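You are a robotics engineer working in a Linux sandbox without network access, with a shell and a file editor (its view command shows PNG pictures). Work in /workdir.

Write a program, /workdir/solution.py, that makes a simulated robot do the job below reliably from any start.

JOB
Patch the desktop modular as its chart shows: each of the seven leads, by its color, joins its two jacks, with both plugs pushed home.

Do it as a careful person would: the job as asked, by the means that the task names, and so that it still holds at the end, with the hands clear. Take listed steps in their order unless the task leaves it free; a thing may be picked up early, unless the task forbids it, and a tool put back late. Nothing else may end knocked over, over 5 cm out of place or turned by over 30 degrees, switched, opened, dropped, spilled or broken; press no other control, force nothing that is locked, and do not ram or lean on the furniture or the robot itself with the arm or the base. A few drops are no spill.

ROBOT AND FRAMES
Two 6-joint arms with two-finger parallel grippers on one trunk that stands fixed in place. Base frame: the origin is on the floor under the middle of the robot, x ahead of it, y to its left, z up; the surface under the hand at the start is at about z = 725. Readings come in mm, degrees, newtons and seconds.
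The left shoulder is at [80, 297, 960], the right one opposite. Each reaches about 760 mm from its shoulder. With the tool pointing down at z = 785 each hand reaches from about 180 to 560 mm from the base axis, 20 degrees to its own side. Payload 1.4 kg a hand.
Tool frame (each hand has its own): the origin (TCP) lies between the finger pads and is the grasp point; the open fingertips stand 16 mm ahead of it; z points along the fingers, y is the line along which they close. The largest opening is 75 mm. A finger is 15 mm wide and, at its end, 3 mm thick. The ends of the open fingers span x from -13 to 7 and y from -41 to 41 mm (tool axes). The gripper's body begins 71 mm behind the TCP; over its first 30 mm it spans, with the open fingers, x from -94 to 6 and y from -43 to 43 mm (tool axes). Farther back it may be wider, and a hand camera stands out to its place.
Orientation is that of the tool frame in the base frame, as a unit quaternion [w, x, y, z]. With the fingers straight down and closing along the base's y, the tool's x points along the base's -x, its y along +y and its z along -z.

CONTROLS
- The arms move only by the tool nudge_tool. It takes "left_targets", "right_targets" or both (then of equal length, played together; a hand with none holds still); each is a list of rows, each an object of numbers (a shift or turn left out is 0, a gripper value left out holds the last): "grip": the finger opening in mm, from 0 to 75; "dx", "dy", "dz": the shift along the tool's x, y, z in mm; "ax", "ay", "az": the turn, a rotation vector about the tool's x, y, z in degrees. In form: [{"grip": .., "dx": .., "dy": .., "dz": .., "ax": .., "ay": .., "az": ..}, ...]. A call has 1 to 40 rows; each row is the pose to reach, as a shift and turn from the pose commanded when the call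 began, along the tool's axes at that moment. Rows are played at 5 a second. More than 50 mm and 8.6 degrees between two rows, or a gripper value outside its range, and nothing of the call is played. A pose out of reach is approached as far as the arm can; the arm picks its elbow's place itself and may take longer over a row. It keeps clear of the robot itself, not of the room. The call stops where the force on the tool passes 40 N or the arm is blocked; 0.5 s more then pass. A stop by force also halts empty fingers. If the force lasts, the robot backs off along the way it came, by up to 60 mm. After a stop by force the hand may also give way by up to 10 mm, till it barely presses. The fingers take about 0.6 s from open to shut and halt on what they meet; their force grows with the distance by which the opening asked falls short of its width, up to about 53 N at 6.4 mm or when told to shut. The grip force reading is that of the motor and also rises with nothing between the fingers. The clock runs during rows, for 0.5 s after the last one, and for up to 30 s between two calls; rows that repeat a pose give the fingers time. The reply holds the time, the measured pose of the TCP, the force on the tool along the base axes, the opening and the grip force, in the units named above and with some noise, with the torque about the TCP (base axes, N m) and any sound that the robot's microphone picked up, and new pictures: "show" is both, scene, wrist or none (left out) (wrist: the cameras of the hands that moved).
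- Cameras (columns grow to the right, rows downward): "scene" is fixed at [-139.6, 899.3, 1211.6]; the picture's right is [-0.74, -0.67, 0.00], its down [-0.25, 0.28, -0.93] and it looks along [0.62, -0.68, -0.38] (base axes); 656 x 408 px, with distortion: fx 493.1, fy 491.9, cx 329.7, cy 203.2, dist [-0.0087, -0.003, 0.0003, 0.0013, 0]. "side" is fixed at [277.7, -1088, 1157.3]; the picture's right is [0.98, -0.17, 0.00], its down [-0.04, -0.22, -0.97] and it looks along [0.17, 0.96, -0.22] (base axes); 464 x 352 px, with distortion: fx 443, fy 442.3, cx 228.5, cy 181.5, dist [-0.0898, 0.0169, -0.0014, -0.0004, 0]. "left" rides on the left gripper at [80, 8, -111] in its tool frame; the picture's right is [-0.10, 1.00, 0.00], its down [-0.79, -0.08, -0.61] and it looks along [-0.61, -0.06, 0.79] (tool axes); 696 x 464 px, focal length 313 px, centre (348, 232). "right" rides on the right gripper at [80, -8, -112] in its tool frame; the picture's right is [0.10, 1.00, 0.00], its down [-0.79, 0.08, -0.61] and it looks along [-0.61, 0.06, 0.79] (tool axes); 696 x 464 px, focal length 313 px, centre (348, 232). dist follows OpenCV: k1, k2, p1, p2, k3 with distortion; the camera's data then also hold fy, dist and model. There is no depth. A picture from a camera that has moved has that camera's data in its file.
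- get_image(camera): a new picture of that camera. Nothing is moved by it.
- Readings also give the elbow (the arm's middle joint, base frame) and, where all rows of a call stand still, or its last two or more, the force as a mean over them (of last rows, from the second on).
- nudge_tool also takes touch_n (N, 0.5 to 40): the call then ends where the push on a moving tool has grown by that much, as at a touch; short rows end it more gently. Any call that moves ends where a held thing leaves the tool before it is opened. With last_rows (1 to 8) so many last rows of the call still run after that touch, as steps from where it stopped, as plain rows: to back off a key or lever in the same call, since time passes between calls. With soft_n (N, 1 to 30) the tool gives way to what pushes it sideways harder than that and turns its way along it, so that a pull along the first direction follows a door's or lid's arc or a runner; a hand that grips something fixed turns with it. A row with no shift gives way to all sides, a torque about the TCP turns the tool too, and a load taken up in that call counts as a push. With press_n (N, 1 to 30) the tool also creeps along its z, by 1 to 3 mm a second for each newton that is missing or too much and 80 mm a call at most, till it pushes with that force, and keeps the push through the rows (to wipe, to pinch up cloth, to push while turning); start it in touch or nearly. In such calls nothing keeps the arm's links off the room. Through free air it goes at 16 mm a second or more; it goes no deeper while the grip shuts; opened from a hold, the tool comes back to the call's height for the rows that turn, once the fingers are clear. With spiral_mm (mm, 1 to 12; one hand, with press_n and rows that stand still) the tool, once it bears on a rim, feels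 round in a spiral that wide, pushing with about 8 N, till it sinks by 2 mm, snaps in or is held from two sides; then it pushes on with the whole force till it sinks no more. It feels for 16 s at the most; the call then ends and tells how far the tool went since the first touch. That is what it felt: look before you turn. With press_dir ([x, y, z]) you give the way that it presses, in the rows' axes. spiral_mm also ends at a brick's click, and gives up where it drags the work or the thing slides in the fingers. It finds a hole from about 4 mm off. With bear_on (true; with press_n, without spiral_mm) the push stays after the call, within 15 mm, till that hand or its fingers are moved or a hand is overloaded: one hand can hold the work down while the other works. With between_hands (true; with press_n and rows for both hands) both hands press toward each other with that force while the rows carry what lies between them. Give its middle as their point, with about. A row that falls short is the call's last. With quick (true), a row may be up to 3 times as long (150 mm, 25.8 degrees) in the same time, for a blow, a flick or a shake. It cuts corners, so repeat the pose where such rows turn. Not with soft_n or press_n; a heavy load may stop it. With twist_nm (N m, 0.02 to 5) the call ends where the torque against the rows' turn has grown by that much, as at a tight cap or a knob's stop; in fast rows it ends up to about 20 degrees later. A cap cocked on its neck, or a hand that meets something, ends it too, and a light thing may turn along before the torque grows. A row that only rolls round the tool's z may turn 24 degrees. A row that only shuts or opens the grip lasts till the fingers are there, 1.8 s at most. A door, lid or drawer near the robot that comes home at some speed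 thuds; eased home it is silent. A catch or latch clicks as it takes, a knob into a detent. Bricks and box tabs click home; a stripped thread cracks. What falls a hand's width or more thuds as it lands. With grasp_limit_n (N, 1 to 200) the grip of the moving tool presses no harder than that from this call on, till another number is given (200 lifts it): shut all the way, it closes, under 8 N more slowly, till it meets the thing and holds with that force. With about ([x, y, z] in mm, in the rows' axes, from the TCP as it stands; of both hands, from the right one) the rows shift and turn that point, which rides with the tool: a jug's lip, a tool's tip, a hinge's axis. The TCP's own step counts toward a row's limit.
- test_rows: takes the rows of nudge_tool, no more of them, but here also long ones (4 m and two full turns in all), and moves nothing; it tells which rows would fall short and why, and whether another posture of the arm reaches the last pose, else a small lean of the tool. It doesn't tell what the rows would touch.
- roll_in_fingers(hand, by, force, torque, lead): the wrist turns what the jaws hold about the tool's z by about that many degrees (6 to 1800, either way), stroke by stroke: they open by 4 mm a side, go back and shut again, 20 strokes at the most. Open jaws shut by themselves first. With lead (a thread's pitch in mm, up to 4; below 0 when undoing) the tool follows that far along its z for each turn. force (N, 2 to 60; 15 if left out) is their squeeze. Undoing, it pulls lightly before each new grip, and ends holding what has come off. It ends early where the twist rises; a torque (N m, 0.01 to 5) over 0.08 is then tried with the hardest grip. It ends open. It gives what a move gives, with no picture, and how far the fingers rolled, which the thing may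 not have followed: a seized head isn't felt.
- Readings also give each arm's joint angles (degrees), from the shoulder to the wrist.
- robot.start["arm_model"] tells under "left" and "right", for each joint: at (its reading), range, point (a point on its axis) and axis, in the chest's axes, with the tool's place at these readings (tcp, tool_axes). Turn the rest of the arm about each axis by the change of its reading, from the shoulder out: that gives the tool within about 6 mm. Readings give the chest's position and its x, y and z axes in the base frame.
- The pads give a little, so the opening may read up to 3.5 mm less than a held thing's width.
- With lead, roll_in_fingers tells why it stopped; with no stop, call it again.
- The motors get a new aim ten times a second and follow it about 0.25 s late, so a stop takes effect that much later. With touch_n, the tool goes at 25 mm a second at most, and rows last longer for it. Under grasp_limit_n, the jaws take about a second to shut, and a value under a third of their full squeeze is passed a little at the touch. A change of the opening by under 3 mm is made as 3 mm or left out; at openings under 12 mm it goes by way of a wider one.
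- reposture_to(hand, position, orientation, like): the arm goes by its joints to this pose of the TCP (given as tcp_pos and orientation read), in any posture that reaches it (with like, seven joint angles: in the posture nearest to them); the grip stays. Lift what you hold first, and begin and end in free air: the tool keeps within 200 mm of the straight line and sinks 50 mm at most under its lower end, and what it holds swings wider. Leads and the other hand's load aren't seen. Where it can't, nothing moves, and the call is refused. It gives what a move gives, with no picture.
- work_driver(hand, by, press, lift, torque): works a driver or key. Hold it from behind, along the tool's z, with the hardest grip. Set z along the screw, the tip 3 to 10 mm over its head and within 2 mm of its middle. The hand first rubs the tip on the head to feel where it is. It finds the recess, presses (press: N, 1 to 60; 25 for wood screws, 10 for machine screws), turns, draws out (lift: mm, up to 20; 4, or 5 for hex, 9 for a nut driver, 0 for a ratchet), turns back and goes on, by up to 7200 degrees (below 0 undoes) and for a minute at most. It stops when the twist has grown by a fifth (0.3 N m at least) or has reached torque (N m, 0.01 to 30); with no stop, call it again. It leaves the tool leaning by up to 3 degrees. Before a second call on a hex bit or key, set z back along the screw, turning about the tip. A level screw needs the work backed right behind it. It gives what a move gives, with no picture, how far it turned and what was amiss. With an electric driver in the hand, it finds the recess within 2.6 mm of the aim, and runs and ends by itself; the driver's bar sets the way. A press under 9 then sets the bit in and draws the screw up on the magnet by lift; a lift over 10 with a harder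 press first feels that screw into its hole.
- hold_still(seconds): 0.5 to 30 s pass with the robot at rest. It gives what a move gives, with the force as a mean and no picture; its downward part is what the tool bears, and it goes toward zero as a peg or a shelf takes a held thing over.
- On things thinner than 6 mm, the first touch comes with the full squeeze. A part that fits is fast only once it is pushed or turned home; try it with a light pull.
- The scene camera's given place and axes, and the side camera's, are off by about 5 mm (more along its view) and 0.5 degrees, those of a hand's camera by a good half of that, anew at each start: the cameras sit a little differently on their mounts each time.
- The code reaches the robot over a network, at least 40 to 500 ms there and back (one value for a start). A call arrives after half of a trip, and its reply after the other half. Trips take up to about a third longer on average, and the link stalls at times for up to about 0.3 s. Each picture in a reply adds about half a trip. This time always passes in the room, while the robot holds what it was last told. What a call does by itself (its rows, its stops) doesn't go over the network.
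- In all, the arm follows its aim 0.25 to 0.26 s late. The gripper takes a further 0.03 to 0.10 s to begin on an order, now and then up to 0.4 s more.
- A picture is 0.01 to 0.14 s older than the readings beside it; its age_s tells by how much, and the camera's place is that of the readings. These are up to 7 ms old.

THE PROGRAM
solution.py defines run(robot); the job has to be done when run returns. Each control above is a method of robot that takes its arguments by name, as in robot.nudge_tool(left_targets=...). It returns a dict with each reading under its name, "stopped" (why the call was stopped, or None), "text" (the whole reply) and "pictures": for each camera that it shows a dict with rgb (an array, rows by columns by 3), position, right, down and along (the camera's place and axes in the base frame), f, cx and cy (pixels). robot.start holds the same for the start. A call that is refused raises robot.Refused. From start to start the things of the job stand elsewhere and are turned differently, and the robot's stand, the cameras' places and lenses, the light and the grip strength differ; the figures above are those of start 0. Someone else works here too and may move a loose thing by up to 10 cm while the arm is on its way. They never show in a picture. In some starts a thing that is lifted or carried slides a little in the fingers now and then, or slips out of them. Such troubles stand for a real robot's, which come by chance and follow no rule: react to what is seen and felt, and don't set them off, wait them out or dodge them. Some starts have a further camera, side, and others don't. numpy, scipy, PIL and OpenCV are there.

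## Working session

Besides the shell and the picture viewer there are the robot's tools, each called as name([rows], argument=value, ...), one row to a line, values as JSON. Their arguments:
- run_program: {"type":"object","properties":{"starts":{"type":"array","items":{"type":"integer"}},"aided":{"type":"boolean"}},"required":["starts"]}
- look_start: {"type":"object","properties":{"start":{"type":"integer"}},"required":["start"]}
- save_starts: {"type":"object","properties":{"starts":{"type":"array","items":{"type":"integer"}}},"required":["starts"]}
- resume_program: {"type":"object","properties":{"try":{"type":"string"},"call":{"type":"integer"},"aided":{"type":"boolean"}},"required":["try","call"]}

Start 0 reads:
clock: 0.0
left_tcp_pos: [305.8, 252.5, 995.5]
left_orientation: [0.002, 0.004, 1.0, 0.003]
left_contact_force: [0.4, 1.1, 0.1]
left_moment: [0.0, -0.03, -0.03]
left_gripper_width: 75.0
left_gripper_force: 0.1
left_joint angles: [9.6, 4.5, 0.0, 96.3, 79.0, 90.4, 9.2]
left_elbow: [100.1, 293.0, 1223.0]
right_tcp_pos: [269.3, -22.1, 996.9]
right_orientation: [0.0, -0.011, 1.0, 0.001]
right_contact_force: [-0.4, -0.5, -0.6]
right_moment: [-0.01, -0.02, -0.03]
right_gripper_width: 75.0
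right_gripper_force: 0.2
right_joint angles: [47.7, 23.8, 0.0, 71.8, 84.3, 89.9, 46.5]
right_elbow: [145.0, -206.1, 1202.0]
chest position: [-0.2, -0.0, 960.0]
chest axes: [[1.0, -0.0004, 0.0], [0.0004, 1.0, 0.0], [0.0, 0.0, 1.0]]
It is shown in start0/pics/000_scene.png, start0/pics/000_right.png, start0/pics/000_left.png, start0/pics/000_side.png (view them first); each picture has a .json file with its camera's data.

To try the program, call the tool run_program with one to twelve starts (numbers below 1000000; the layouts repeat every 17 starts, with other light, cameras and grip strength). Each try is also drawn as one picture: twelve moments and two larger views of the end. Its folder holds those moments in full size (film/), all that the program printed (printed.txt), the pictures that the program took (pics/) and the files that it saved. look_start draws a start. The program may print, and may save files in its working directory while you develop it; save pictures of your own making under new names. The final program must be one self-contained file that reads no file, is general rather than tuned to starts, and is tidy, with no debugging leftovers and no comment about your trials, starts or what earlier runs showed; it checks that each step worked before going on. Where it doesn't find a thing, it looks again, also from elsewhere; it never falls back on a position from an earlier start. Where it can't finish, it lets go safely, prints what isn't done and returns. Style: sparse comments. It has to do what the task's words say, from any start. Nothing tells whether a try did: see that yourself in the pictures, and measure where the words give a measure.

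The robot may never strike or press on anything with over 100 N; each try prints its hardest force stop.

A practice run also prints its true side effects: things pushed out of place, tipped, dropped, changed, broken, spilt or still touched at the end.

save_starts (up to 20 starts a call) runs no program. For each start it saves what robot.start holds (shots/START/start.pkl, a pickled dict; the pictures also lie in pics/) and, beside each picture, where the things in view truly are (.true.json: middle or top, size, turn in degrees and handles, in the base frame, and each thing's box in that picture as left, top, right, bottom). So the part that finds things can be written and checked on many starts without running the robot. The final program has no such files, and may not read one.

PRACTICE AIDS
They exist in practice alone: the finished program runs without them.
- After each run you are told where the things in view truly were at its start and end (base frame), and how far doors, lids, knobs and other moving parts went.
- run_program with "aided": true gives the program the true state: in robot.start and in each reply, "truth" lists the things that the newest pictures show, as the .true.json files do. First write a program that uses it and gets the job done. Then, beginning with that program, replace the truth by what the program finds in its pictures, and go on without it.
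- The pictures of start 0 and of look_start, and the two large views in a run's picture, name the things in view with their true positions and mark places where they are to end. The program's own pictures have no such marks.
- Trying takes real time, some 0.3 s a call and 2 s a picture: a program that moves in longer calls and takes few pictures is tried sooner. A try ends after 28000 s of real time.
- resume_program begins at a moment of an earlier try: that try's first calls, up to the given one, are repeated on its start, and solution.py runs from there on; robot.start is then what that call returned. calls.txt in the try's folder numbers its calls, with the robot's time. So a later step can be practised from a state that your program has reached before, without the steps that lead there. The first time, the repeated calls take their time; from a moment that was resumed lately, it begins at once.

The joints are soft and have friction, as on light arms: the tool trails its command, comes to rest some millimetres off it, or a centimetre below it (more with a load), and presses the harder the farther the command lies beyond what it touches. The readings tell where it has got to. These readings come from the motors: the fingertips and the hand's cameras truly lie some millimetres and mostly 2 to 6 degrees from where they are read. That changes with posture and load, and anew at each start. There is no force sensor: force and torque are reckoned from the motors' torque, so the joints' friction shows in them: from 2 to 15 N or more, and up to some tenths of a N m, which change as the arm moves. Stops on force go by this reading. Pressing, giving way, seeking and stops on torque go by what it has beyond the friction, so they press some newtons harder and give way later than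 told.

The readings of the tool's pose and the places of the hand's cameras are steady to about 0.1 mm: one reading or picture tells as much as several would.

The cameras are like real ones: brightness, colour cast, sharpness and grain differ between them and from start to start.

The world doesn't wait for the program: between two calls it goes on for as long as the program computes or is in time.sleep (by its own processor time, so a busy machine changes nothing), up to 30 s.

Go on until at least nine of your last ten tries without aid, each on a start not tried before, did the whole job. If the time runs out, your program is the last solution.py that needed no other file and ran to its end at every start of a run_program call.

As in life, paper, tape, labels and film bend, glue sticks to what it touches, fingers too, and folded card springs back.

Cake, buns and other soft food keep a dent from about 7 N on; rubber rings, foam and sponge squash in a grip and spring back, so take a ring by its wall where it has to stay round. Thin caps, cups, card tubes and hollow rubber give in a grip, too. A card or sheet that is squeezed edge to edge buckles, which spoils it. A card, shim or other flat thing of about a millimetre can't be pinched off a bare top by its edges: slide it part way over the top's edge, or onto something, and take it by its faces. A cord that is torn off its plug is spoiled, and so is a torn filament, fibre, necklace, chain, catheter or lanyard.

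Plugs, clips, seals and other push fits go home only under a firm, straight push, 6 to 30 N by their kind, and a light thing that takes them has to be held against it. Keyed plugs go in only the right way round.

```bash
cd /workdir; ls -laR . | head -50; cat start0/pics/*.json; nproc; free -g; python3 -c "import sys,cv2,scipy,numpy;print(sys.version,cv2.__version__,scipy.__version__,numpy.__version__)"; pip list 2>/dev/null
```

```text
.:
total 16
drwxr-xr-x  4 agent agent 4096 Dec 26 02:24 .
drwxr-xr-x 22 root  root  4096 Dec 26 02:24 ..
drwxr-xr-x  2 agent agent 4096 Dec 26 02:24 pics
drwxr-xr-x  3 agent agent 4096 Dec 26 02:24 start0

./pics:
total 8
drwxr-xr-x 2 agent agent 4096 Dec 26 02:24 .
drwxr-xr-x 4 agent agent 4096 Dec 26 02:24 ..

./start0:
total 12
drwxr-xr-x 3 agent agent 4096 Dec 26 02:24 .
drwxr-xr-x 4 agent agent 4096 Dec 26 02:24 ..
drwxr-xr-x 2 agent agent 4096 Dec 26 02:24 pics

./start0/pics:
total 1560
drwxr-xr-x 2 agent agent   4096 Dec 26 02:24 .
drwxr-xr-x 3 agent agent   4096 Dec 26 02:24 ..
-rw-r--r-- 1 agent agent    197 Jan  1  1970 000_left.json
-rw-r--r-- 1 agent agent 439715 Jan  1  1970 000_left.png
-rw-r--r-- 1 agent agent    196 Jan  1  1970 000_right.json
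-rw-r--r-- 1 agent agent 452414 Jan  1  1970 000_right.png
-rw-r--r-- 1 agent agent    275 Jan  1  1970 000_scene.json
-rw-r--r-- 1 agent agent 442552 Jan  1  1970 000_scene.png
-rw-r--r-- 1 agent agent    277 Jan  1  1970 000_side.json
-rw-r--r-- 1 agent agent 225973 Jan  1  1970 000_side.png
{"position": [226.2, 260.1, 1107.4], "right": [0.1051, 0.9945, 0.0057], "down": [0.7836, -0.0863, 0.6153], "along": [0.6123, -0.0601, -0.7883], "f": 313.0, "cx": 348.0, "cy": 232.0, "age_s": 0.103}{"position": [188.8, -32.8, 1109.3], "right": [-0.1191, 0.9929, 0.0012], "down": [0.7844, 0.0933, 0.6132], "along": [0.6087, 0.0739, -0.7899], "f": 313.0, "cx": 348.0, "cy": 232.0, "age_s": 0.121}{"position": [-139.6, 899.3, 1211.6], "right": [-0.7382, -0.6746, 0.0], "down": [-0.2539, 0.2778, -0.9265], "along": [0.625, -0.6839, -0.3764], "f": 493.1, "cx": 329.7, "cy": 203.2, "fy": 491.9, "dist": [-0.0087, -0.003, 0.0003, 0.0013, 0], "model": "radial", "age_s": 0.097}{"position": [277.7, -1088.0, 1157.3], "right": [0.985, -0.1725, 0.0], "down": [-0.0388, -0.2214, -0.9744], "along": [0.1681, 0.9598, -0.2247], "f": 443.0, "cx": 228.5, "cy": 181.5, "fy": 442.3, "dist": [-0.0898, 0.0169, -0.0014, -0.0004, 0], "model": "radial", "age_s": 0.128}2
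               total        used        free      shared  buff/cache   available
Mem:               3           0           3           0           0           3
Swap:              0           0           0
3.13.15 (main, Aug  5 2026, 12:25:43) [GCC 15.3.0] 4.12.0 1.16.1 2.3.5
```

View /workdir/start0/pics/000_scene.png

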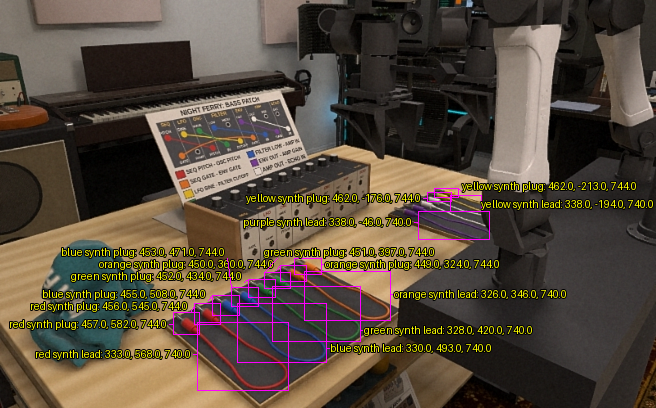

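View /workdir/start0/pics/000_right.png

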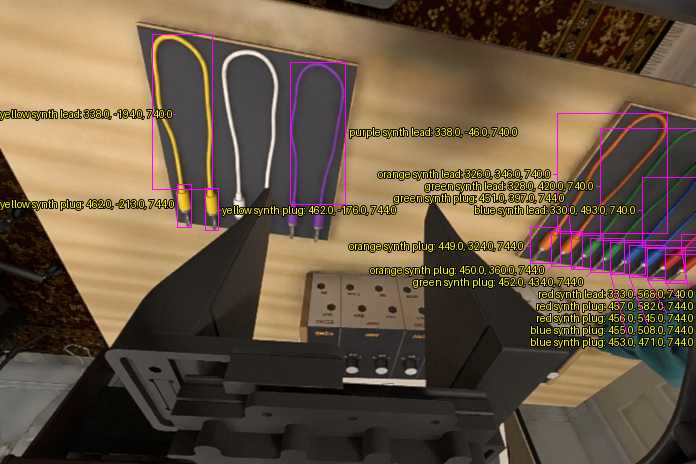

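View /workdir/start0/pics/000_left.png

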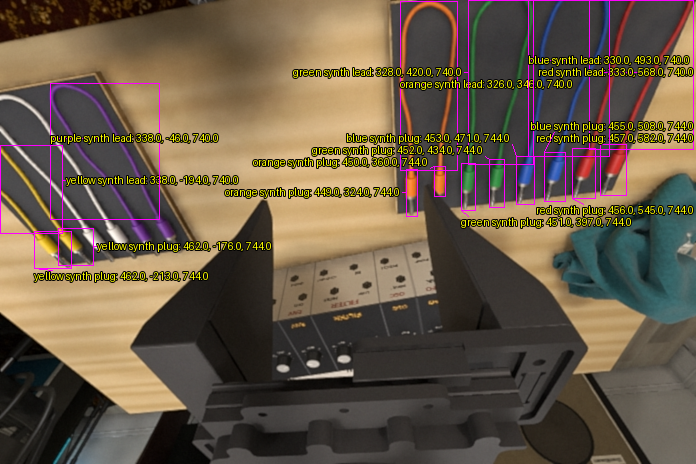

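View /workdir/start0/pics/000_side.png

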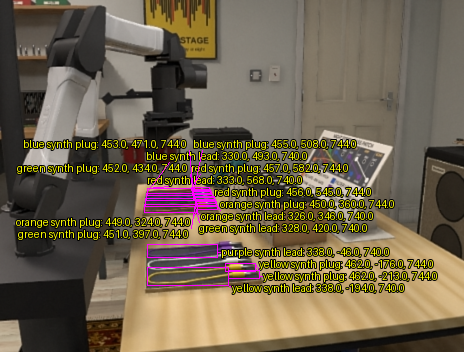

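save_starts(starts=[0,1,2,3,4,5,6,7,8,9,10,11,12,13,14,15,16])

```text
shots/0: start.pkl, pics/000_scene.true.json, pics/000_right.true.json, pics/000_left.true.json, pics/000_side.true.json
shots/1: start.pkl, pics/000_scene.true.json, pics/000_right.true.json, pics/000_left.true.json, pics/000_side.true.json
shots/2: start.pkl, pics/000_scene.true.json, pics/000_right.true.json, pics/000_left.true.json, pics/000_side.true.json
shots/3: start.pkl, pics/000_scene.true.json, pics/000_right.true.json, pics/000_left.true.json, pics/000_side.true.json
shots/4: start.pkl, pics/000_scene.true.json, pics/000_right.true.json, pics/000_left.true.json, pics/000_side.true.json
shots/5: start.pkl, pics/000_scene.true.json, pics/000_right.true.json, pics/000_left.true.json, pics/000_side.true.json
shots/6: start.pkl, pics/000_scene.true.json, pics/000_right.true.json, pics/000_left.true.json, pics/000_side.true.json
shots/7: start.pkl, pics/000_scene.true.json, pics/000_right.true.json, pics/000_left.true.json, pics/000_side.true.json
shots/8: start.pkl, pics/000_scene.true.json, pics/000_right.true.json, pics/000_left.true.json, pics/000_side.true.json
shots/9: start.pkl, pics/000_scene.true.json, pics/000_right.true.json, pics/000_left.true.json, pics/000_side.true.json
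shots/10: start.pkl, pics/000_scene.true.json, pics/000_right.true.json, pics/000_left.true.json, pics/000_side.true.json
shots/11: start.pkl, pics/000_scene.true.json, pics/000_right.true.json, pics/000_left.true.json, pics/000_side.true.json
shots/12: start.pkl, pics/000_scene.true.json, pics/000_right.true.json, pics/000_left.true.json, pics/000_side.true.json
shots/13: start.pkl, pics/000_scene.true.json, pics/000_right.true.json, pics/000_left.true.json, pics/000_side.true.json
shots/14: start.pkl, pics/000_scene.true.json, pics/000_right.true.json, pics/000_left.true.json, pics/000_side.true.json
shots/15: start.pkl, pics/000_scene.true.json, pics/000_right.true.json, pics/000_left.true.json, pics/000_side.true.json
shots/16: start.pkl, pics/000_scene.true.json, pics/000_right.true.json, pics/000_left.true.json, pics/000_side.true.json
```

```bash
cd /workdir; ls shots/0 shots/0/pics; cat shots/0/pics/000_scene.true.json; echo; python3 -c "
import pickle
d=pickle.load(open('shots/0/start.pkl','rb'))
for k,v in d.items():
    if k=='pictures':
        for c,p in v.items(): print(c,{a:(b if a!='rgb' else b.shape) for a,b in p.items()})
    else: print(k,':',v)
"
```

```text
shots/0:
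pics
start.pkl

shots/0/pics:
000_left.json
000_left.png
000_left.true.json
000_right.json
000_right.png
000_right.true.json
000_scene.json
000_scene.png
000_scene.true.json
000_side.json
000_side.png
000_side.true.json
{"time_s": 0.0, "things": [{"name": "red synth lead", "centre": [333.0, 568.0, 740.0], "corners": [[423.0, 546.0, 744.0], [424.0, 583.0, 744.0], [267.0, 592.0, 739.0], [258.0, 552.0, 739.0]], "top_z": 744.0, "box": [197, 322, 288, 390]}, {"name": "red synth plug", "centre": [457.0, 582.0, 744.0], "size": [14.0, 14.0, 70.0], "yaw": -92.0, "tilt": 90, "foot_top_z": [737.0, 751.0], "box": [173, 312, 199, 334]}, {"name": "red synth plug", "centre": [456.0, 545.0, 744.0], "size": [14.0, 14.0, 70.0], "yaw": -92.0, "tilt": 90, "foot_top_z": [737.0, 751.0], "box": [194, 303, 220, 324]}, {"name": "orange synth lead", "centre": [326.0, 346.0, 740.0], "corners": [[416.0, 325.0, 744.0], [417.0, 361.0, 744.0], [253.0, 365.0, 739.0], [251.0, 329.0, 739.0]], "top_z": 744.0, "box": [304, 271, 390, 320]}, {"name": "orange synth plug", "centre": [450.0, 360.0, 744.0], "size": [14.0, 14.0, 70.0], "yaw": -92.0, "tilt": 90, "foot_top_z": [737.0, 751.0], "box": [280, 265, 306, 281]}, {"name": "orange synth plug", "centre": [449.0, 324.0, 744.0], "size": [14.0, 14.0, 70.0], "yaw": -92.0, "tilt": 90, "foot_top_z": [737.0, 751.0], "box": [294, 258, 321, 274]}, {"name": "yellow synth lead", "centre": [338.0, -194.0, 740.0], "corners": [[429.0, -213.0, 744.0], [429.0, -176.0, 744.0], [268.0, -173.0, 739.0], [260.0, -209.0, 739.0]], "top_z": 744.0, "box": [450, 195, 481, 211]}, {"name": "yellow synth plug", "centre": [462.0, -176.0, 744.0], "size": [14.0, 14.0, 70.0], "yaw": -90.0, "tilt": 90, "foot_top_z": [737.0, 751.0], "box": [427, 192, 451, 201]}, {"name": "yellow synth plug",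 "centre": [462.0, -213.0, 744.0], "size": [14.0, 14.0, 70.0], "yaw": -90.0, "tilt": 90, "foot_top_z": [737.0, 751.0], "box": [434, 188, 458, 197]}, {"name": "green synth lead", "centre": [328.0, 420.0, 740.0], "corners": [[418.0, 398.0, 744.0], [419.0, 435.0, 744.0], [254.0, 440.0, 739.0], [256.0, 399.0, 739.0]], "top_z": 744.0, "box": [272, 286, 360, 341]}, {"name": "green synth plug", "centre": [452.0, 434.0, 744.0], "size": [14.0, 14.0, 70.0], "yaw": -92.0, "tilt": 90, "foot_top_z": [737.0, 751.0], "box": [248, 279, 275, 297]}, {"name": "green synth plug", "centre": [451.0, 397.0, 744.0], "size": [14.0, 14.0, 70.0], "yaw": -92.0, "tilt": 90, "foot_top_z": [737.0, 751.0], "box": [264, 272, 290, 288]}, {"name": "blue synth lead", "centre": [330.0, 493.0, 740.0], "corners": [[255.0, 477.0, 739.0], [420.0, 472.0, 744.0], [422.0, 509.0, 744.0], [257.0, 508.0, 739.0]], "top_z": 744.0, "box": [237, 303, 326, 362]}, {"name": "blue synth plug", "centre": [455.0, 508.0, 744.0], "size": [14.0, 14.0, 70.0], "yaw": -92.0, "tilt": 90, "foot_top_z": [737.0, 751.0], "box": [212, 295, 239, 315]}, {"name": "blue synth plug", "centre": [453.0, 471.0, 744.0], "size": [14.0, 14.0, 70.0], "yaw": -92.0, "tilt": 90, "foot_top_z": [737.0, 751.0], "box": [231, 287, 258, 306]}, {"name": "purple synth lead", "centre": [338.0, -46.0, 740.0], "corners": [[429.0, -65.0, 744.0], [429.0, -28.0, 744.0], [268.0, -25.0, 739.0], [260.0, -61.0, 739.0]], "top_z": 744.0, "box": [418, 211, 489, 239]}]}
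stopped : None
text : clock: 0.0
left_tcp_pos: [305.8, 252.5, 995.5]
left_orientation: [0.002, 0.004, 1.0, 0.003]
left_contact_force: [0.4, 1.1, 0.1]
left_moment: [0.0, -0.03, -0.03]
left_gripper_width: 75.0
left_gripper_force: 0.1
left_joint angles: [9.6, 4.5, 0.0, 96.3, 79.0, 90.4, 9.2]
left_elbow: [100.1, 293.0, 1223.0]
right_tcp_pos: [269.3, -22.1, 996.9]
right_orientation: [0.0, -0.011, 1.0, 0.001]
right_contact_force: [-0.4, -0.5, -0.6]
right_moment: [-0.01, -0.02, -0.03]
right_gripper_width: 75.0
right_gripper_force: 0.2
right_joint angles: [47.7, 23.8, 0.0, 71.8, 84.3, 89.9, 46.5]
right_elbow: [145.0, -206.1, 1202.0]
chest position: [-0.2, -0.0, 960.0]
chest axes: [[1.0, -0.0004, 0.0], [0.0004, 1.0, 0.0], [0.0, 0.0, 1.0]]
clock : 0.0
left_tcp_pos : [305.8, 252.5, 995.5]
left_orientation : [0.002, 0.004, 1.0, 0.003]
left_contact_force : [0.4, 1.1, 0.1]
left_moment : [0.0, -0.03, -0.03]
left_gripper_width : 75.0
left_gripper_force : 0.1
left_joint angles : [9.6, 4.5, 0.0, 96.3, 79.0, 90.4, 9.2]
left_elbow : [100.1, 293.0, 1223.0]
right_tcp_pos : [269.3, -22.1, 996.9]
right_orientation : [0.0, -0.011, 1.0, 0.001]
right_contact_force : [-0.4, -0.5, -0.6]
right_moment : [-0.01, -0.02, -0.03]
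right_gripper_width : 75.0
right_gripper_force : 0.2
right_joint angles : [47.7, 23.8, 0.0, 71.8, 84.3, 89.9, 46.5]
right_elbow : [145.0, -206.1, 1202.0]
chest position : [-0.2, -0.0, 960.0]
chest axes : [[1.0, -0.0004, 0.0], [0.0004, 1.0, 0.0], [0.0, 0.0, 1.0]]
scene {'position': array([-139.6,  899.3, 1211.6]), 'right': array([-0.7382, -0.6746,  0.    ]), 'down': array([-0.2539,  0.2778, -0.9265]), 'along': array([ 0.625 , -0.6839, -0.3764]), 'f': 493.1, 'cx': 329.7, 'cy': 203.2, 'fy': 491.9, 'dist': array([-0.0087, -0.003 ,  0.0003,  0.0013,  0.    ]), 'model': 'radial', 'age_s': 0.097, 'rgb': (408, 656, 3)}
right {'position': array([ 188.8,  -32.8, 1109.3]), 'right': array([-0.1191,  0.9929,  0.0012]), 'down': array([0.7844, 0.0933, 0.6132]), 'along': array([ 0.6087,  0.0739, -0.7899]), 'f': 313.0, 'cx': 348.0, 'cy': 232.0, 'age_s': 0.121, 'rgb': (464, 696, 3)}
left {'position': array([ 226.2,  260.1, 1107.4]), 'right': array([0.1051, 0.9945, 0.0057]), 'down': array([ 0.7836, -0.0863,  0.6153]), 'along': array([ 0.6123, -0.0601, -0.7883]), 'f': 313.0, 'cx': 348.0, 'cy': 232.0, 'age_s': 0.103, 'rgb': (464, 696, 3)}
side {'position': array([  277.7, -1088. ,  1157.3]), 'right': array([ 0.985 , -0.1725,  0.    ]), 'down': array([-0.0388, -0.2214, -0.9744]), 'along': array([ 0.1681,  0.9598, -0.2247]), 'f': 443.0, 'cx': 228.5, 'cy': 181.5, 'fy': 442.3, 'dist': array([-0.0898,  0.0169, -0.0014, -0.0004,  0.    ]), 'model': 'radial', 'age_s': 0.128, 'rgb': (352, 464, 3)}
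arm_model : {'left': {'at': [9.56, 4.52, 0.0, 96.34, 78.96, 90.37, 9.17], 'range': [[-148.0, 173.0], [-88.0, 118.0], [0.0, 0.0], [2.0, 175.0], [-88.0, 88.0], [2.0, 178.0], [-118.0, 118.0]], 'point': [[60.0, 300.0, -40.9], [79.7, 296.7, 0.0], [79.7, 296.7, 0.0], [100.2, 293.2, 263.2], [348.7, 251.3, 275.9], [387.8, 244.8, 202.1], [349.0, 251.5, 166.6]], 'axis': [[0.0, 0.0, -1.0], [0.1661, 0.9861, 0.0], [0.0, 0.0, 0.0], [0.1661, 0.9861, 0.0], [0.1661, 0.9861, 0.0], [0.9861, -0.1661, 0.0031], [-0.0041, -0.0058, 1.0]], 'slides': [False, False, False, False, False, False, False], 'tcp': [305.6, 252.6, 35.5], 'tool_axes': [[-1.0, 0.0069, -0.0041], [0.0069, 1.0, 0.0059], [0.0041, 0.0058, -1.0]]}, 'right': {'at': [47.73, 23.83, 0.0, 71.76, 84.29, 89.93, 46.45], 'range': [[-148.0, 173.0], [-88.0, 118.0], [0.0, 0.0], [2.0, 175.0], [-88.0, 88.0], [2.0, 178.0], [-118.0, 118.0]], 'point': [[60.0, -300.0, -40.9], [73.4, -285.2, 0.0], [73.4, -285.2, 0.0], [145.2, -206.3, 241.5], [313.1, -21.5, 277.4], [339.8, 7.8, 203.4], [313.3, -21.3, 168.1]], 'axis': [[0.0, 0.0, 1.0], [-0.74, 0.6726, 0.0], [0.0, 0.0, 0.0], [-0.74, 0.6726, 0.0], [-0.74, 0.6726, 0.0], [-0.6726, -0.74, -0.0021], [0.0005, 0.0023, -1.0]], 'slides': [False, False, False, False, False, False, False], 'tcp': [269.3, -22.0, 37.0], 'tool_axes': [[-0.9998, -0.0223, -0.0006], [-0.0223, 0.9998, 0.0023], [0.0005, 0.0023, -1.0]]}}
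```

```bash
cd /workdir; cat > montage.py <<'E'
import cv2,sys,numpy as np
def montage(files,out,cols=3,scale=1.0):
    ims=[cv2.imread(f) if isinstance(f,str) else f for f in files]
    ims=[cv2.resize(i,None,fx=scale,fy=scale,interpolation=cv2.INTER_CUBIC) if scale!=1 else i for i in ims if i is not None]
    h=max(i.shape[0] for i in ims); w=max(i.shape[1] for i in ims)
    rows=(len(ims)+cols-1)//cols
    M=np.zeros((rows*h,cols*w,3),np.uint8)
    for k,i in enumerate(ims):
        M[k//cols*h:k//cols*h+i.shape[0],k%cols*w:k%cols*w+i.shape[1]]=i
    cv2.imwrite(out,M)
if __name__=='__main__':
    montage(sys.argv[4:],sys.argv[1],int(sys.argv[2]),float(sys.argv[3]))
E
mkdir -p v; python3 montage.py v/a.png 3 1 shots/{0,1,2,3,4,5,6,7,8}/pics/000_scene.png;python3 montage.py v/b.png 3 1 shots/{9,10,11,12,13,14,15,16}/pics/000_scene.png
python3 -c "
import cv2
i=cv2.imread('shots/0/pics/000_scene.png')[80:280,130:400]
cv2.imwrite('v/c.png',cv2.resize(i,None,fx=5,fy=5,interpolation=cv2.INTER_CUBIC))"
```

```text
(no output)
```

View /workdir/v/a.png

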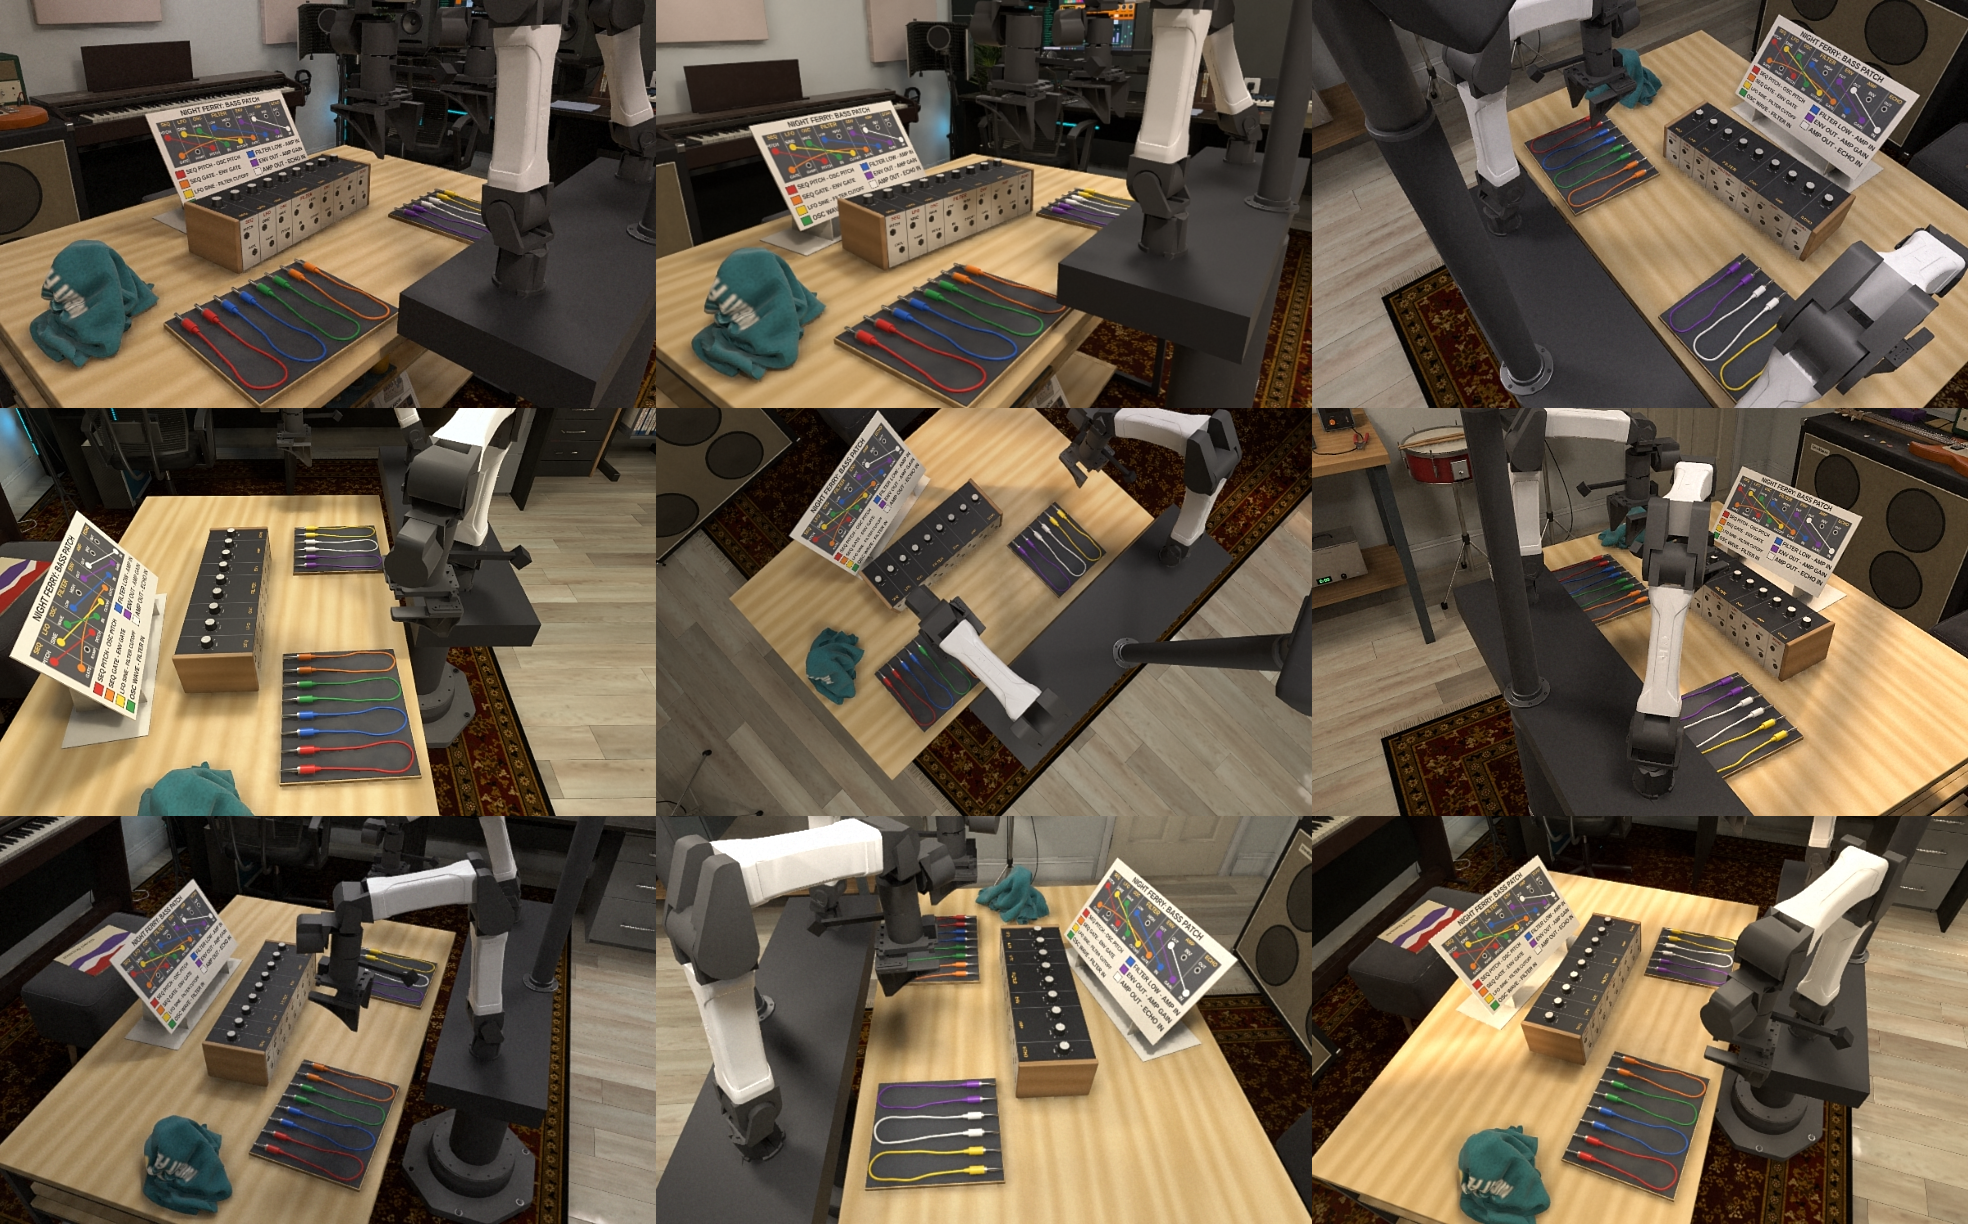

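View /workdir/v/b.png

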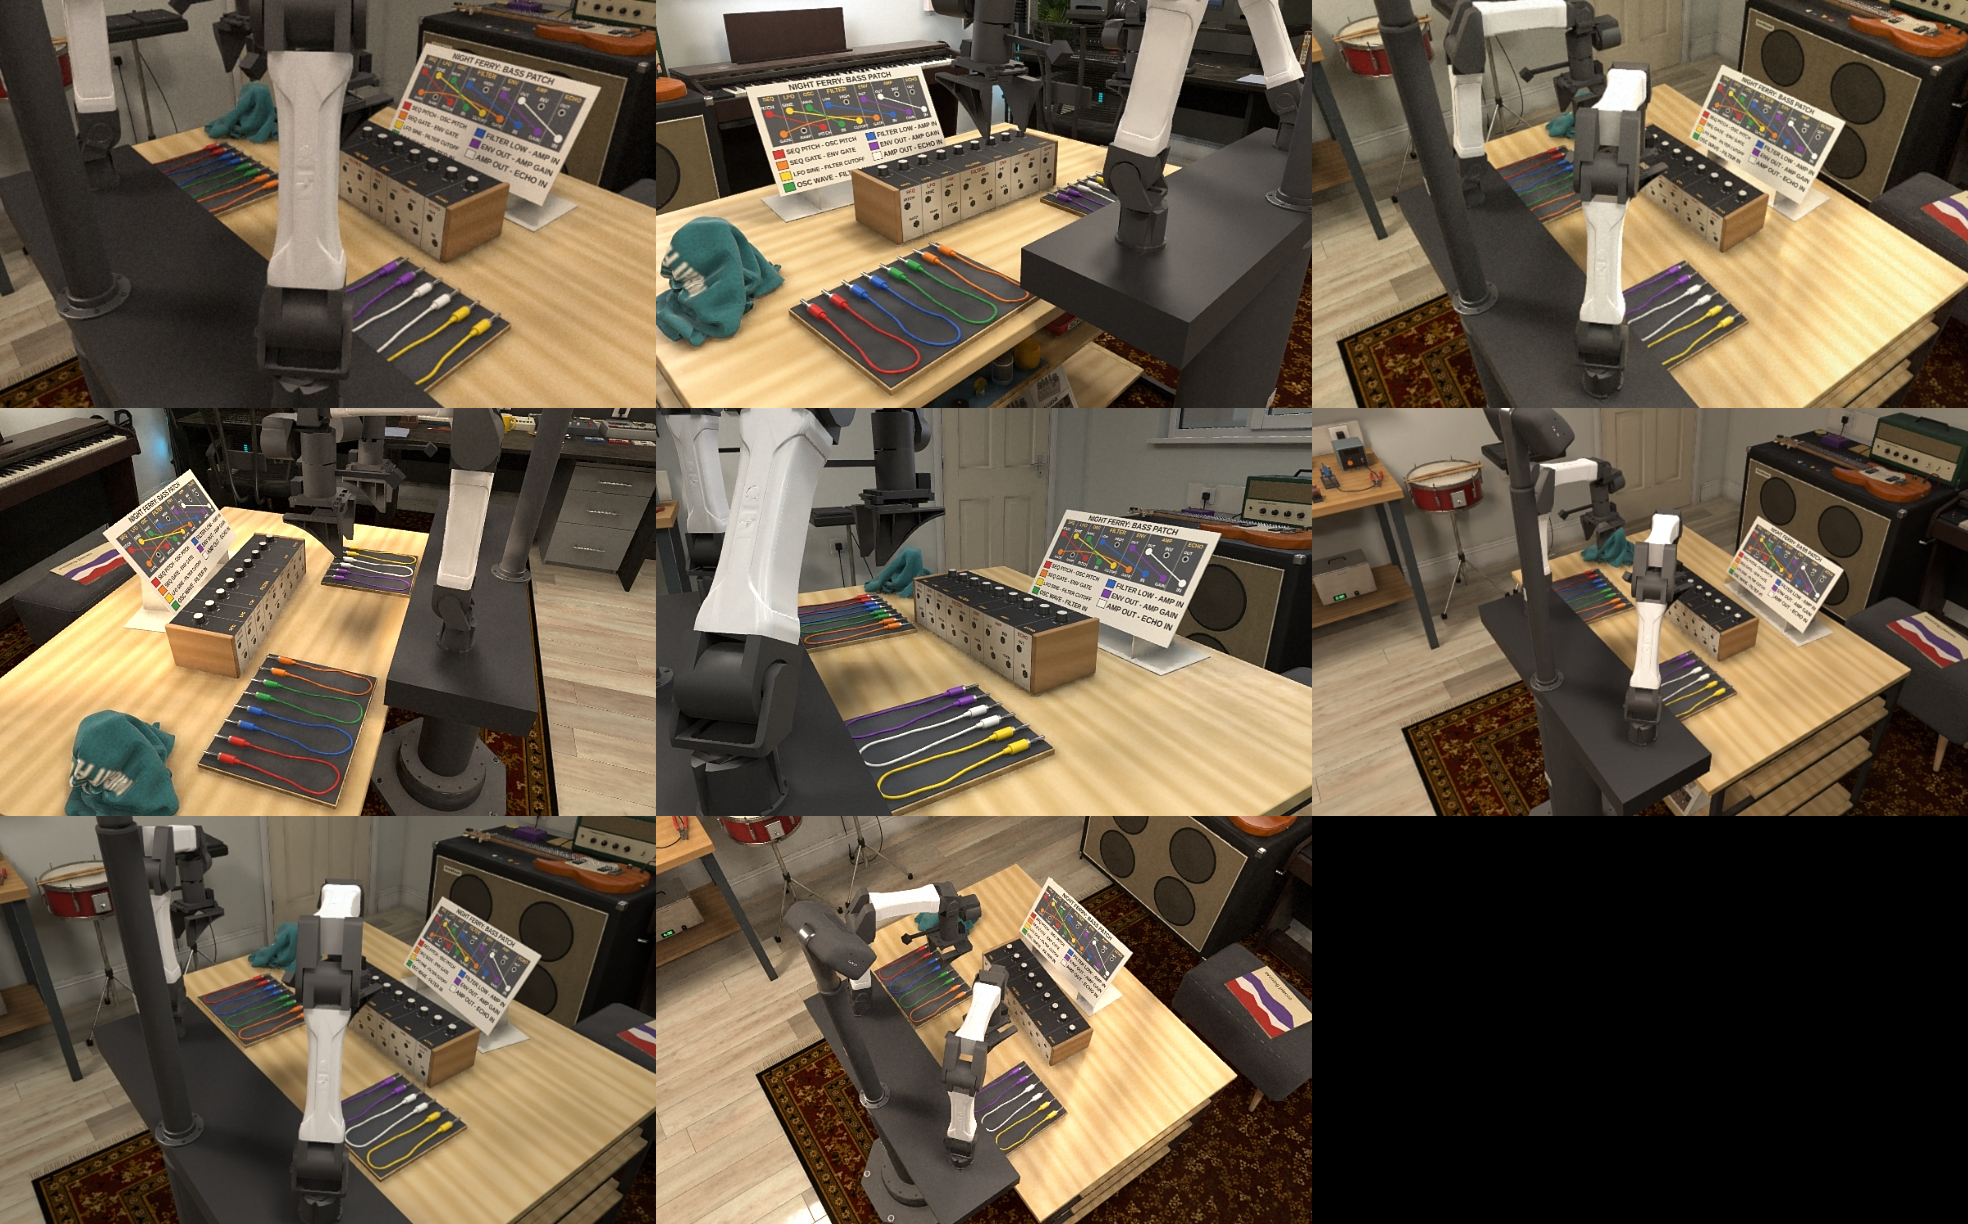

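View /workdir/v/c.png

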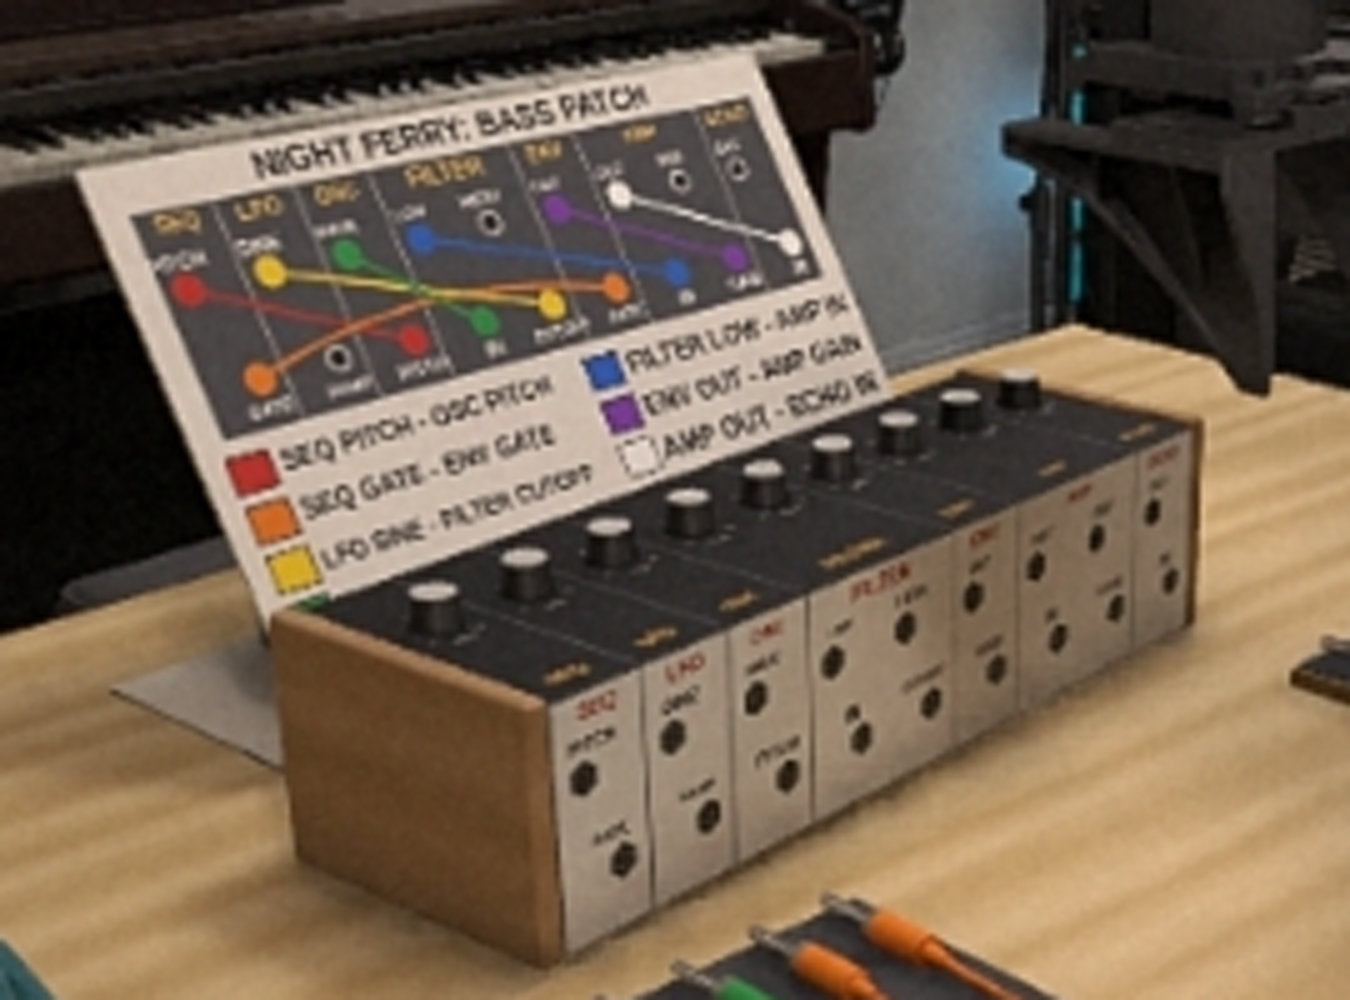

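```bash
cd /workdir; python3 - <<'E'
import json,glob,pickle
for s in range(17):
    T={}
    for f in glob.glob(f'shots/{s}/pics/*.true.json'):
        for t in json.load(open(f))['things']:
            T[(t['name'],tuple(t['centre']))]=t
    d=pickle.load(open(f'shots/{s}/start.pkl','rb'))
    print(s,list(d['pictures']),d['left_tcp_pos'],d['right_tcp_pos'],d['chest position'], d['pictures']['left']['f'],d['pictures']['left']['rgb'].shape)
    print('   ',[(k[0].split()[0][:3],)+tuple(int(x) for x in k[1])+(t.get('yaw'),) for k,t in sorted(T.items(),key=lambda a:-a[0][1][1]) if 'lead' not in k[0]])
    print(set(k[0] for k in T if 'lead' not in k[0] and 'plug' not in k[0]))
E
python3 montage.py v/a.png 3 0.9 shots/{1,2,3,4,5,6}/pics/000_{left,right}.png
```

```text
0 ['scene', 'right', 'left', 'side'] [305.8, 252.5, 995.5] [269.3, -22.1, 996.9] [-0.2, -0.0, 960.0] 313.0 (464, 696, 3)
    [('red', 457, 582, 744, -92.0), ('red', 456, 545, 744, -92.0), ('blu', 455, 508, 744, -92.0), ('blu', 453, 471, 744, -92.0), ('gre', 452, 434, 744, -92.0), ('gre', 451, 397, 744, -92.0), ('ora', 450, 360, 744, -92.0), ('ora', 449, 324, 744, -92.0), ('yel', 462, -176, 744, -90.0), ('yel', 462, -213, 744, -90.0)]
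set()
1 ['scene', 'right', 'left', 'side'] [289.4, 269.1, 994.7] [269.5, -10.4, 997.3] [0.1, -0.2, 959.9] 313.0 (464, 696, 3)
    [('red', 393, 602, 744, -90.0), ('red', 393, 565, 744, -90.0), ('blu', 393, 528, 744, -90.0), ('blu', 393, 491, 744, -90.0), ('gre', 392, 454, 744, -90.0), ('gre', 392, 417, 744, -90.0), ('ora', 392, 380, 744, -90.0), ('ora', 392, 343, 744, -90.0), ('yel', 412, -176, 744, -90.0), ('yel', 412, -212, 744, -90.0)]
set()
2 ['scene', 'right', 'left', 'side'] [302.0, 362.6, 995.6] [397.8, -301.8, 882.9] [0.1, 0.1, 960.2] 313.0 (464, 696, 3)
    [('red', 452, 592, 744, -93.0), ('red', 450, 555, 744, -93.0), ('blu', 449, 518, 744, -93.0), ('blu', 447, 481, 744, -93.0), ('gre', 445, 444, 744, -93.0), ('gre', 443, 407, 744, -93.0), ('ora', 442, 370, 744, -93.0), ('ora', 440, 333, 744, -93.0), ('yel', 448, -164, 744, -87.0), ('yel', 449, -201, 744, -87.0)]
set()
3 ['scene', 'right', 'left', 'side'] [155.0, 539.5, 992.5] [397.8, -298.1, 882.3] [-0.2, 0.1, 959.8] 313.0 (464, 696, 3)
    [('red', 393, 673, 744, -87.0), ('red', 395, 636, 744, -87.0), ('blu', 397, 600, 744, -87.0), ('blu', 398, 563, 744, -87.0), ('gre', 400, 525, 744, -87.0), ('gre', 402, 489, 744, -87.0), ('ora', 404, 452, 744, -87.0), ('ora', 406, 415, 744, -87.0), ('yel', 405, -62, 744, -88.0), ('yel', 406, -99, 744, -88.0)]
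set()
4 ['scene', 'right', 'left', 'side'] [289.2, 311.7, 995.0] [396.3, -297.2, 882.6] [-0.1, 0.0, 959.9] 313.0 (464, 696, 3)
    [('red', 405, 577, 744, -92.0), ('red', 403, 540, 744, -92.0), ('blu', 402, 503, 744, -92.0), ('blu', 400, 466, 744, -92.0), ('gre', 399, 429, 744, -92.0), ('gre', 397, 392, 744, -92.0), ('ora', 396, 355, 744, -92.0), ('ora', 395, 318, 744, -92.0), ('yel', 406, -179, 744, -91.0), ('yel', 405, -216, 744, -91.0)]
set()
5 ['scene', 'right', 'left', 'side'] [301.5, 253.8, 996.0] [270.7, -1.1, 997.2] [0.0, -0.1, 960.2] 313.0 (464, 696, 3)
    [('red', 389, 552, 744, -88.0), ('red', 390, 515, 744, -89.0), ('blu', 391, 478, 744, -88.0), ('blu', 392, 441, 744, -89.0), ('gre', 393, 404, 744, -88.0), ('gre', 394, 367, 744, -89.0), ('ora', 395, 330, 744, -88.0), ('ora', 396, 293, 744, -89.0), ('yel', 399, -229, 744, -91.0), ('yel', 399, -266, 744, -91.0)]
set()
6 ['scene', 'right', 'left', 'side'] [318.7, 418.7, 995.3] [396.6, -303.6, 882.4] [0.2, -0.1, 960.0] 313.0 (464, 696, 3)
    [('red', 454, 622, 744, -92.0), ('red', 452, 585, 744, -93.0), ('blu', 450, 548, 744, -92.0), ('blu', 449, 511, 744, -93.0), ('gre', 447, 474, 744, -92.0), ('gre', 446, 437, 744, -93.0), ('ora', 444, 400, 744, -92.0), ('ora', 442, 363, 744, -93.0), ('yel', 447, -128, 744, -92.0), ('yel', 445, -165, 744, -92.0)]
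set()
7 ['scene', 'right', 'left', 'side'] [331.2, 218.5, 995.5] [262.3, -66.4, 995.9] [-0.1, -0.1, 960.0] 313.0 (464, 696, 3)
    [('red', 398, 481, 744, -91.0), ('red', 397, 444, 744, -91.0), ('blu', 397, 408, 744, -91.0), ('blu', 396, 370, 744, -91.0), ('gre', 396, 333, 744, -91.0), ('gre', 395, 296, 744, -91.0), ('ora', 394, 259, 744, -91.0), ('ora', 394, 223, 744, -91.0), ('yel', 412, -276, 744, -90.0), ('yel', 412, -313, 744, -90.0)]
set()
8 ['scene', 'right', 'left', 'side'] [156.7, 534.5, 1018.0] [315.2, -346.5, 993.7] [-0.2, 0.2, 960.0] 313.0 (464, 696, 3)
    [('red', 461, 680, 744, -93.0), ('red', 459, 643, 744, -93.0), ('blu', 458, 606, 744, -93.0), ('blu', 456, 569, 744, -93.0), ('gre', 454, 532, 744, -93.0), ('gre', 452, 495, 744, -93.0), ('ora', 450, 458, 744, -93.0), ('ora', 448, 421, 744, -93.0), ('yel', 459, -60, 744, -89.0), ('yel', 460, -97, 744, -89.0)]
set()
9 ['scene', 'right', 'left', 'side'] [318.1, 236.7, 1026.1] [265.5, -44.0, 996.4] [-0.0, -0.2, 960.0] 313.0 (464, 696, 3)
    [('red', 408, 550, 744, -89.0), ('red', 409, 513, 744, -89.0), ('blu', 409, 476, 744, -89.0), ('blu', 410, 439, 744, -89.0), ('gre', 411, 402, 744, -89.0), ('gre', 411, 365, 744, -89.0), ('ora', 412, 328, 744, -89.0), ('ora', 413, 291, 744, -89.0), ('yel', 403, -232, 744, -89.0), ('yel', 404, -269, 744, -89.0)]
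set()
10 ['scene', 'right', 'left', 'side'] [267.7, 351.0, 995.6] [396.3, -305.6, 883.0] [0.1, -0.0, 960.0] 313.0 (464, 696, 3)
    [('red', 393, 634, 744, -88.0), ('red', 394, 597, 744, -88.0), ('blu', 395, 560, 744, -88.0), ('blu', 396, 523, 744, -88.0), ('gre', 398, 486, 744, -88.0), ('gre', 399, 449, 744, -88.0), ('ora', 400, 412, 744, -88.0), ('ora', 401, 375, 744, -88.0), ('yel', 404, -115, 744, -90.0), ('yel', 403, -152, 744, -90.0)]
set()
11 ['scene', 'right', 'left', 'side'] [329.6, 271.7, 1019.6] [268.8, -20.7, 996.4] [0.0, -0.0, 960.1] 313.0 (464, 696, 3)
    [('red', 406, 538, 744, -90.0), ('red', 406, 501, 744, -90.0), ('blu', 406, 464, 744, -90.0), ('blu', 406, 427, 744, -90.0), ('gre', 405, 389, 744, -90.0), ('gre', 405, 353, 744, -90.0), ('ora', 405, 315, 744, -90.0), ('ora', 405, 279, 744, -90.0), ('yel', 398, -226, 744, -91.0), ('yel', 398, -263, 744, -91.0)]
set()
12 ['scene', 'right', 'left', 'side'] [284.8, 275.3, 1024.2] [269.4, -18.2, 996.3] [0.1, 0.0, 959.9] 313.0 (464, 696, 3)
    [('red', 409, 588, 744, -90.0), ('red', 409, 551, 744, -90.0), ('blu', 409, 514, 744, -90.0), ('blu', 409, 477, 744, -90.0), ('gre', 409, 440, 744, -90.0), ('gre', 408, 403, 744, -90.0), ('ora', 408, 366, 744, -90.0), ('ora', 408, 329, 744, -90.0), ('yel', 399, -182, 744, -88.0), ('yel', 400, -219, 744, -88.0)]
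set()
13 ['scene', 'right', 'left', 'side'] [173.1, 526.8, 1012.8] [269.2, 9.3, 996.6] [0.0, -0.0, 960.1] 313.0 (464, 696, 3)
    [('red', 412, 589, 744, -90.0), ('red', 412, 552, 744, -90.0), ('blu', 412, 515, 744, -90.0), ('blu', 412, 478, 744, -90.0), ('gre', 412, 441, 744, -90.0), ('gre', 412, 404, 744, -90.0), ('ora', 412, 367, 744, -90.0), ('ora', 412, 330, 744, -90.0), ('yel', 404, -170, 744, -88.0), ('yel', 405, -206, 744, -88.0)]
set()
14 ['scene', 'right', 'left', 'side'] [317.3, 380.1, 995.5] [269.6, -18.0, 997.2] [0.0, -0.1, 960.1] 313.0 (464, 696, 3)
    [('red', 410, 581, 744, -94.0), ('red', 407, 544, 744, -94.0), ('blu', 405, 507, 744, -94.0), ('blu', 403, 470, 744, -94.0), ('gre', 400, 433, 744, -94.0), ('gre', 398, 396, 744, -94.0), ('ora', 396, 359, 744, -94.0), ('ora', 393, 322, 744, -94.0), ('yel', 407, -167, 744, -91.0), ('yel', 406, -204, 744, -91.0)]
set()
15 ['scene', 'right', 'left', 'side'] [188.0, 521.8, 992.2] [270.4, -16.9, 997.5] [0.0, -0.0, 960.1] 313.0 (464, 696, 3)
    [('red', 462, 589, 744, -90.0), ('red', 462, 552, 744, -90.0), ('blu', 462, 515, 744, -90.0), ('blu', 462, 478, 744, -90.0), ('gre', 462, 441, 744, -90.0), ('gre', 462, 404, 744, -90.0), ('ora', 462, 367, 744, -90.0), ('ora', 462, 330, 744, -90.0), ('yel', 462, -176, 744, -90.0), ('yel', 462, -213, 744, -90.0)]
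set()
16 ['scene', 'right', 'left', 'side'] [323.6, 231.5, 996.1] [259.1, -84.5, 995.3] [0.1, 0.0, 960.0] 313.0 (464, 696, 3)
    [('red', 405, 488, 744, -89.0), ('red', 405, 450, 744, -89.0), ('blu', 406, 414, 744, -89.0), ('blu', 407, 376, 744, -89.0), ('gre', 407, 339, 744, -89.0), ('gre', 408, 303, 744, -89.0), ('ora', 408, 265, 744, -89.0), ('ora', 409, 229, 744, -89.0), ('yel', 392, -273, 744, -89.0), ('yel', 392, -310, 744, -89.0)]
set()
```

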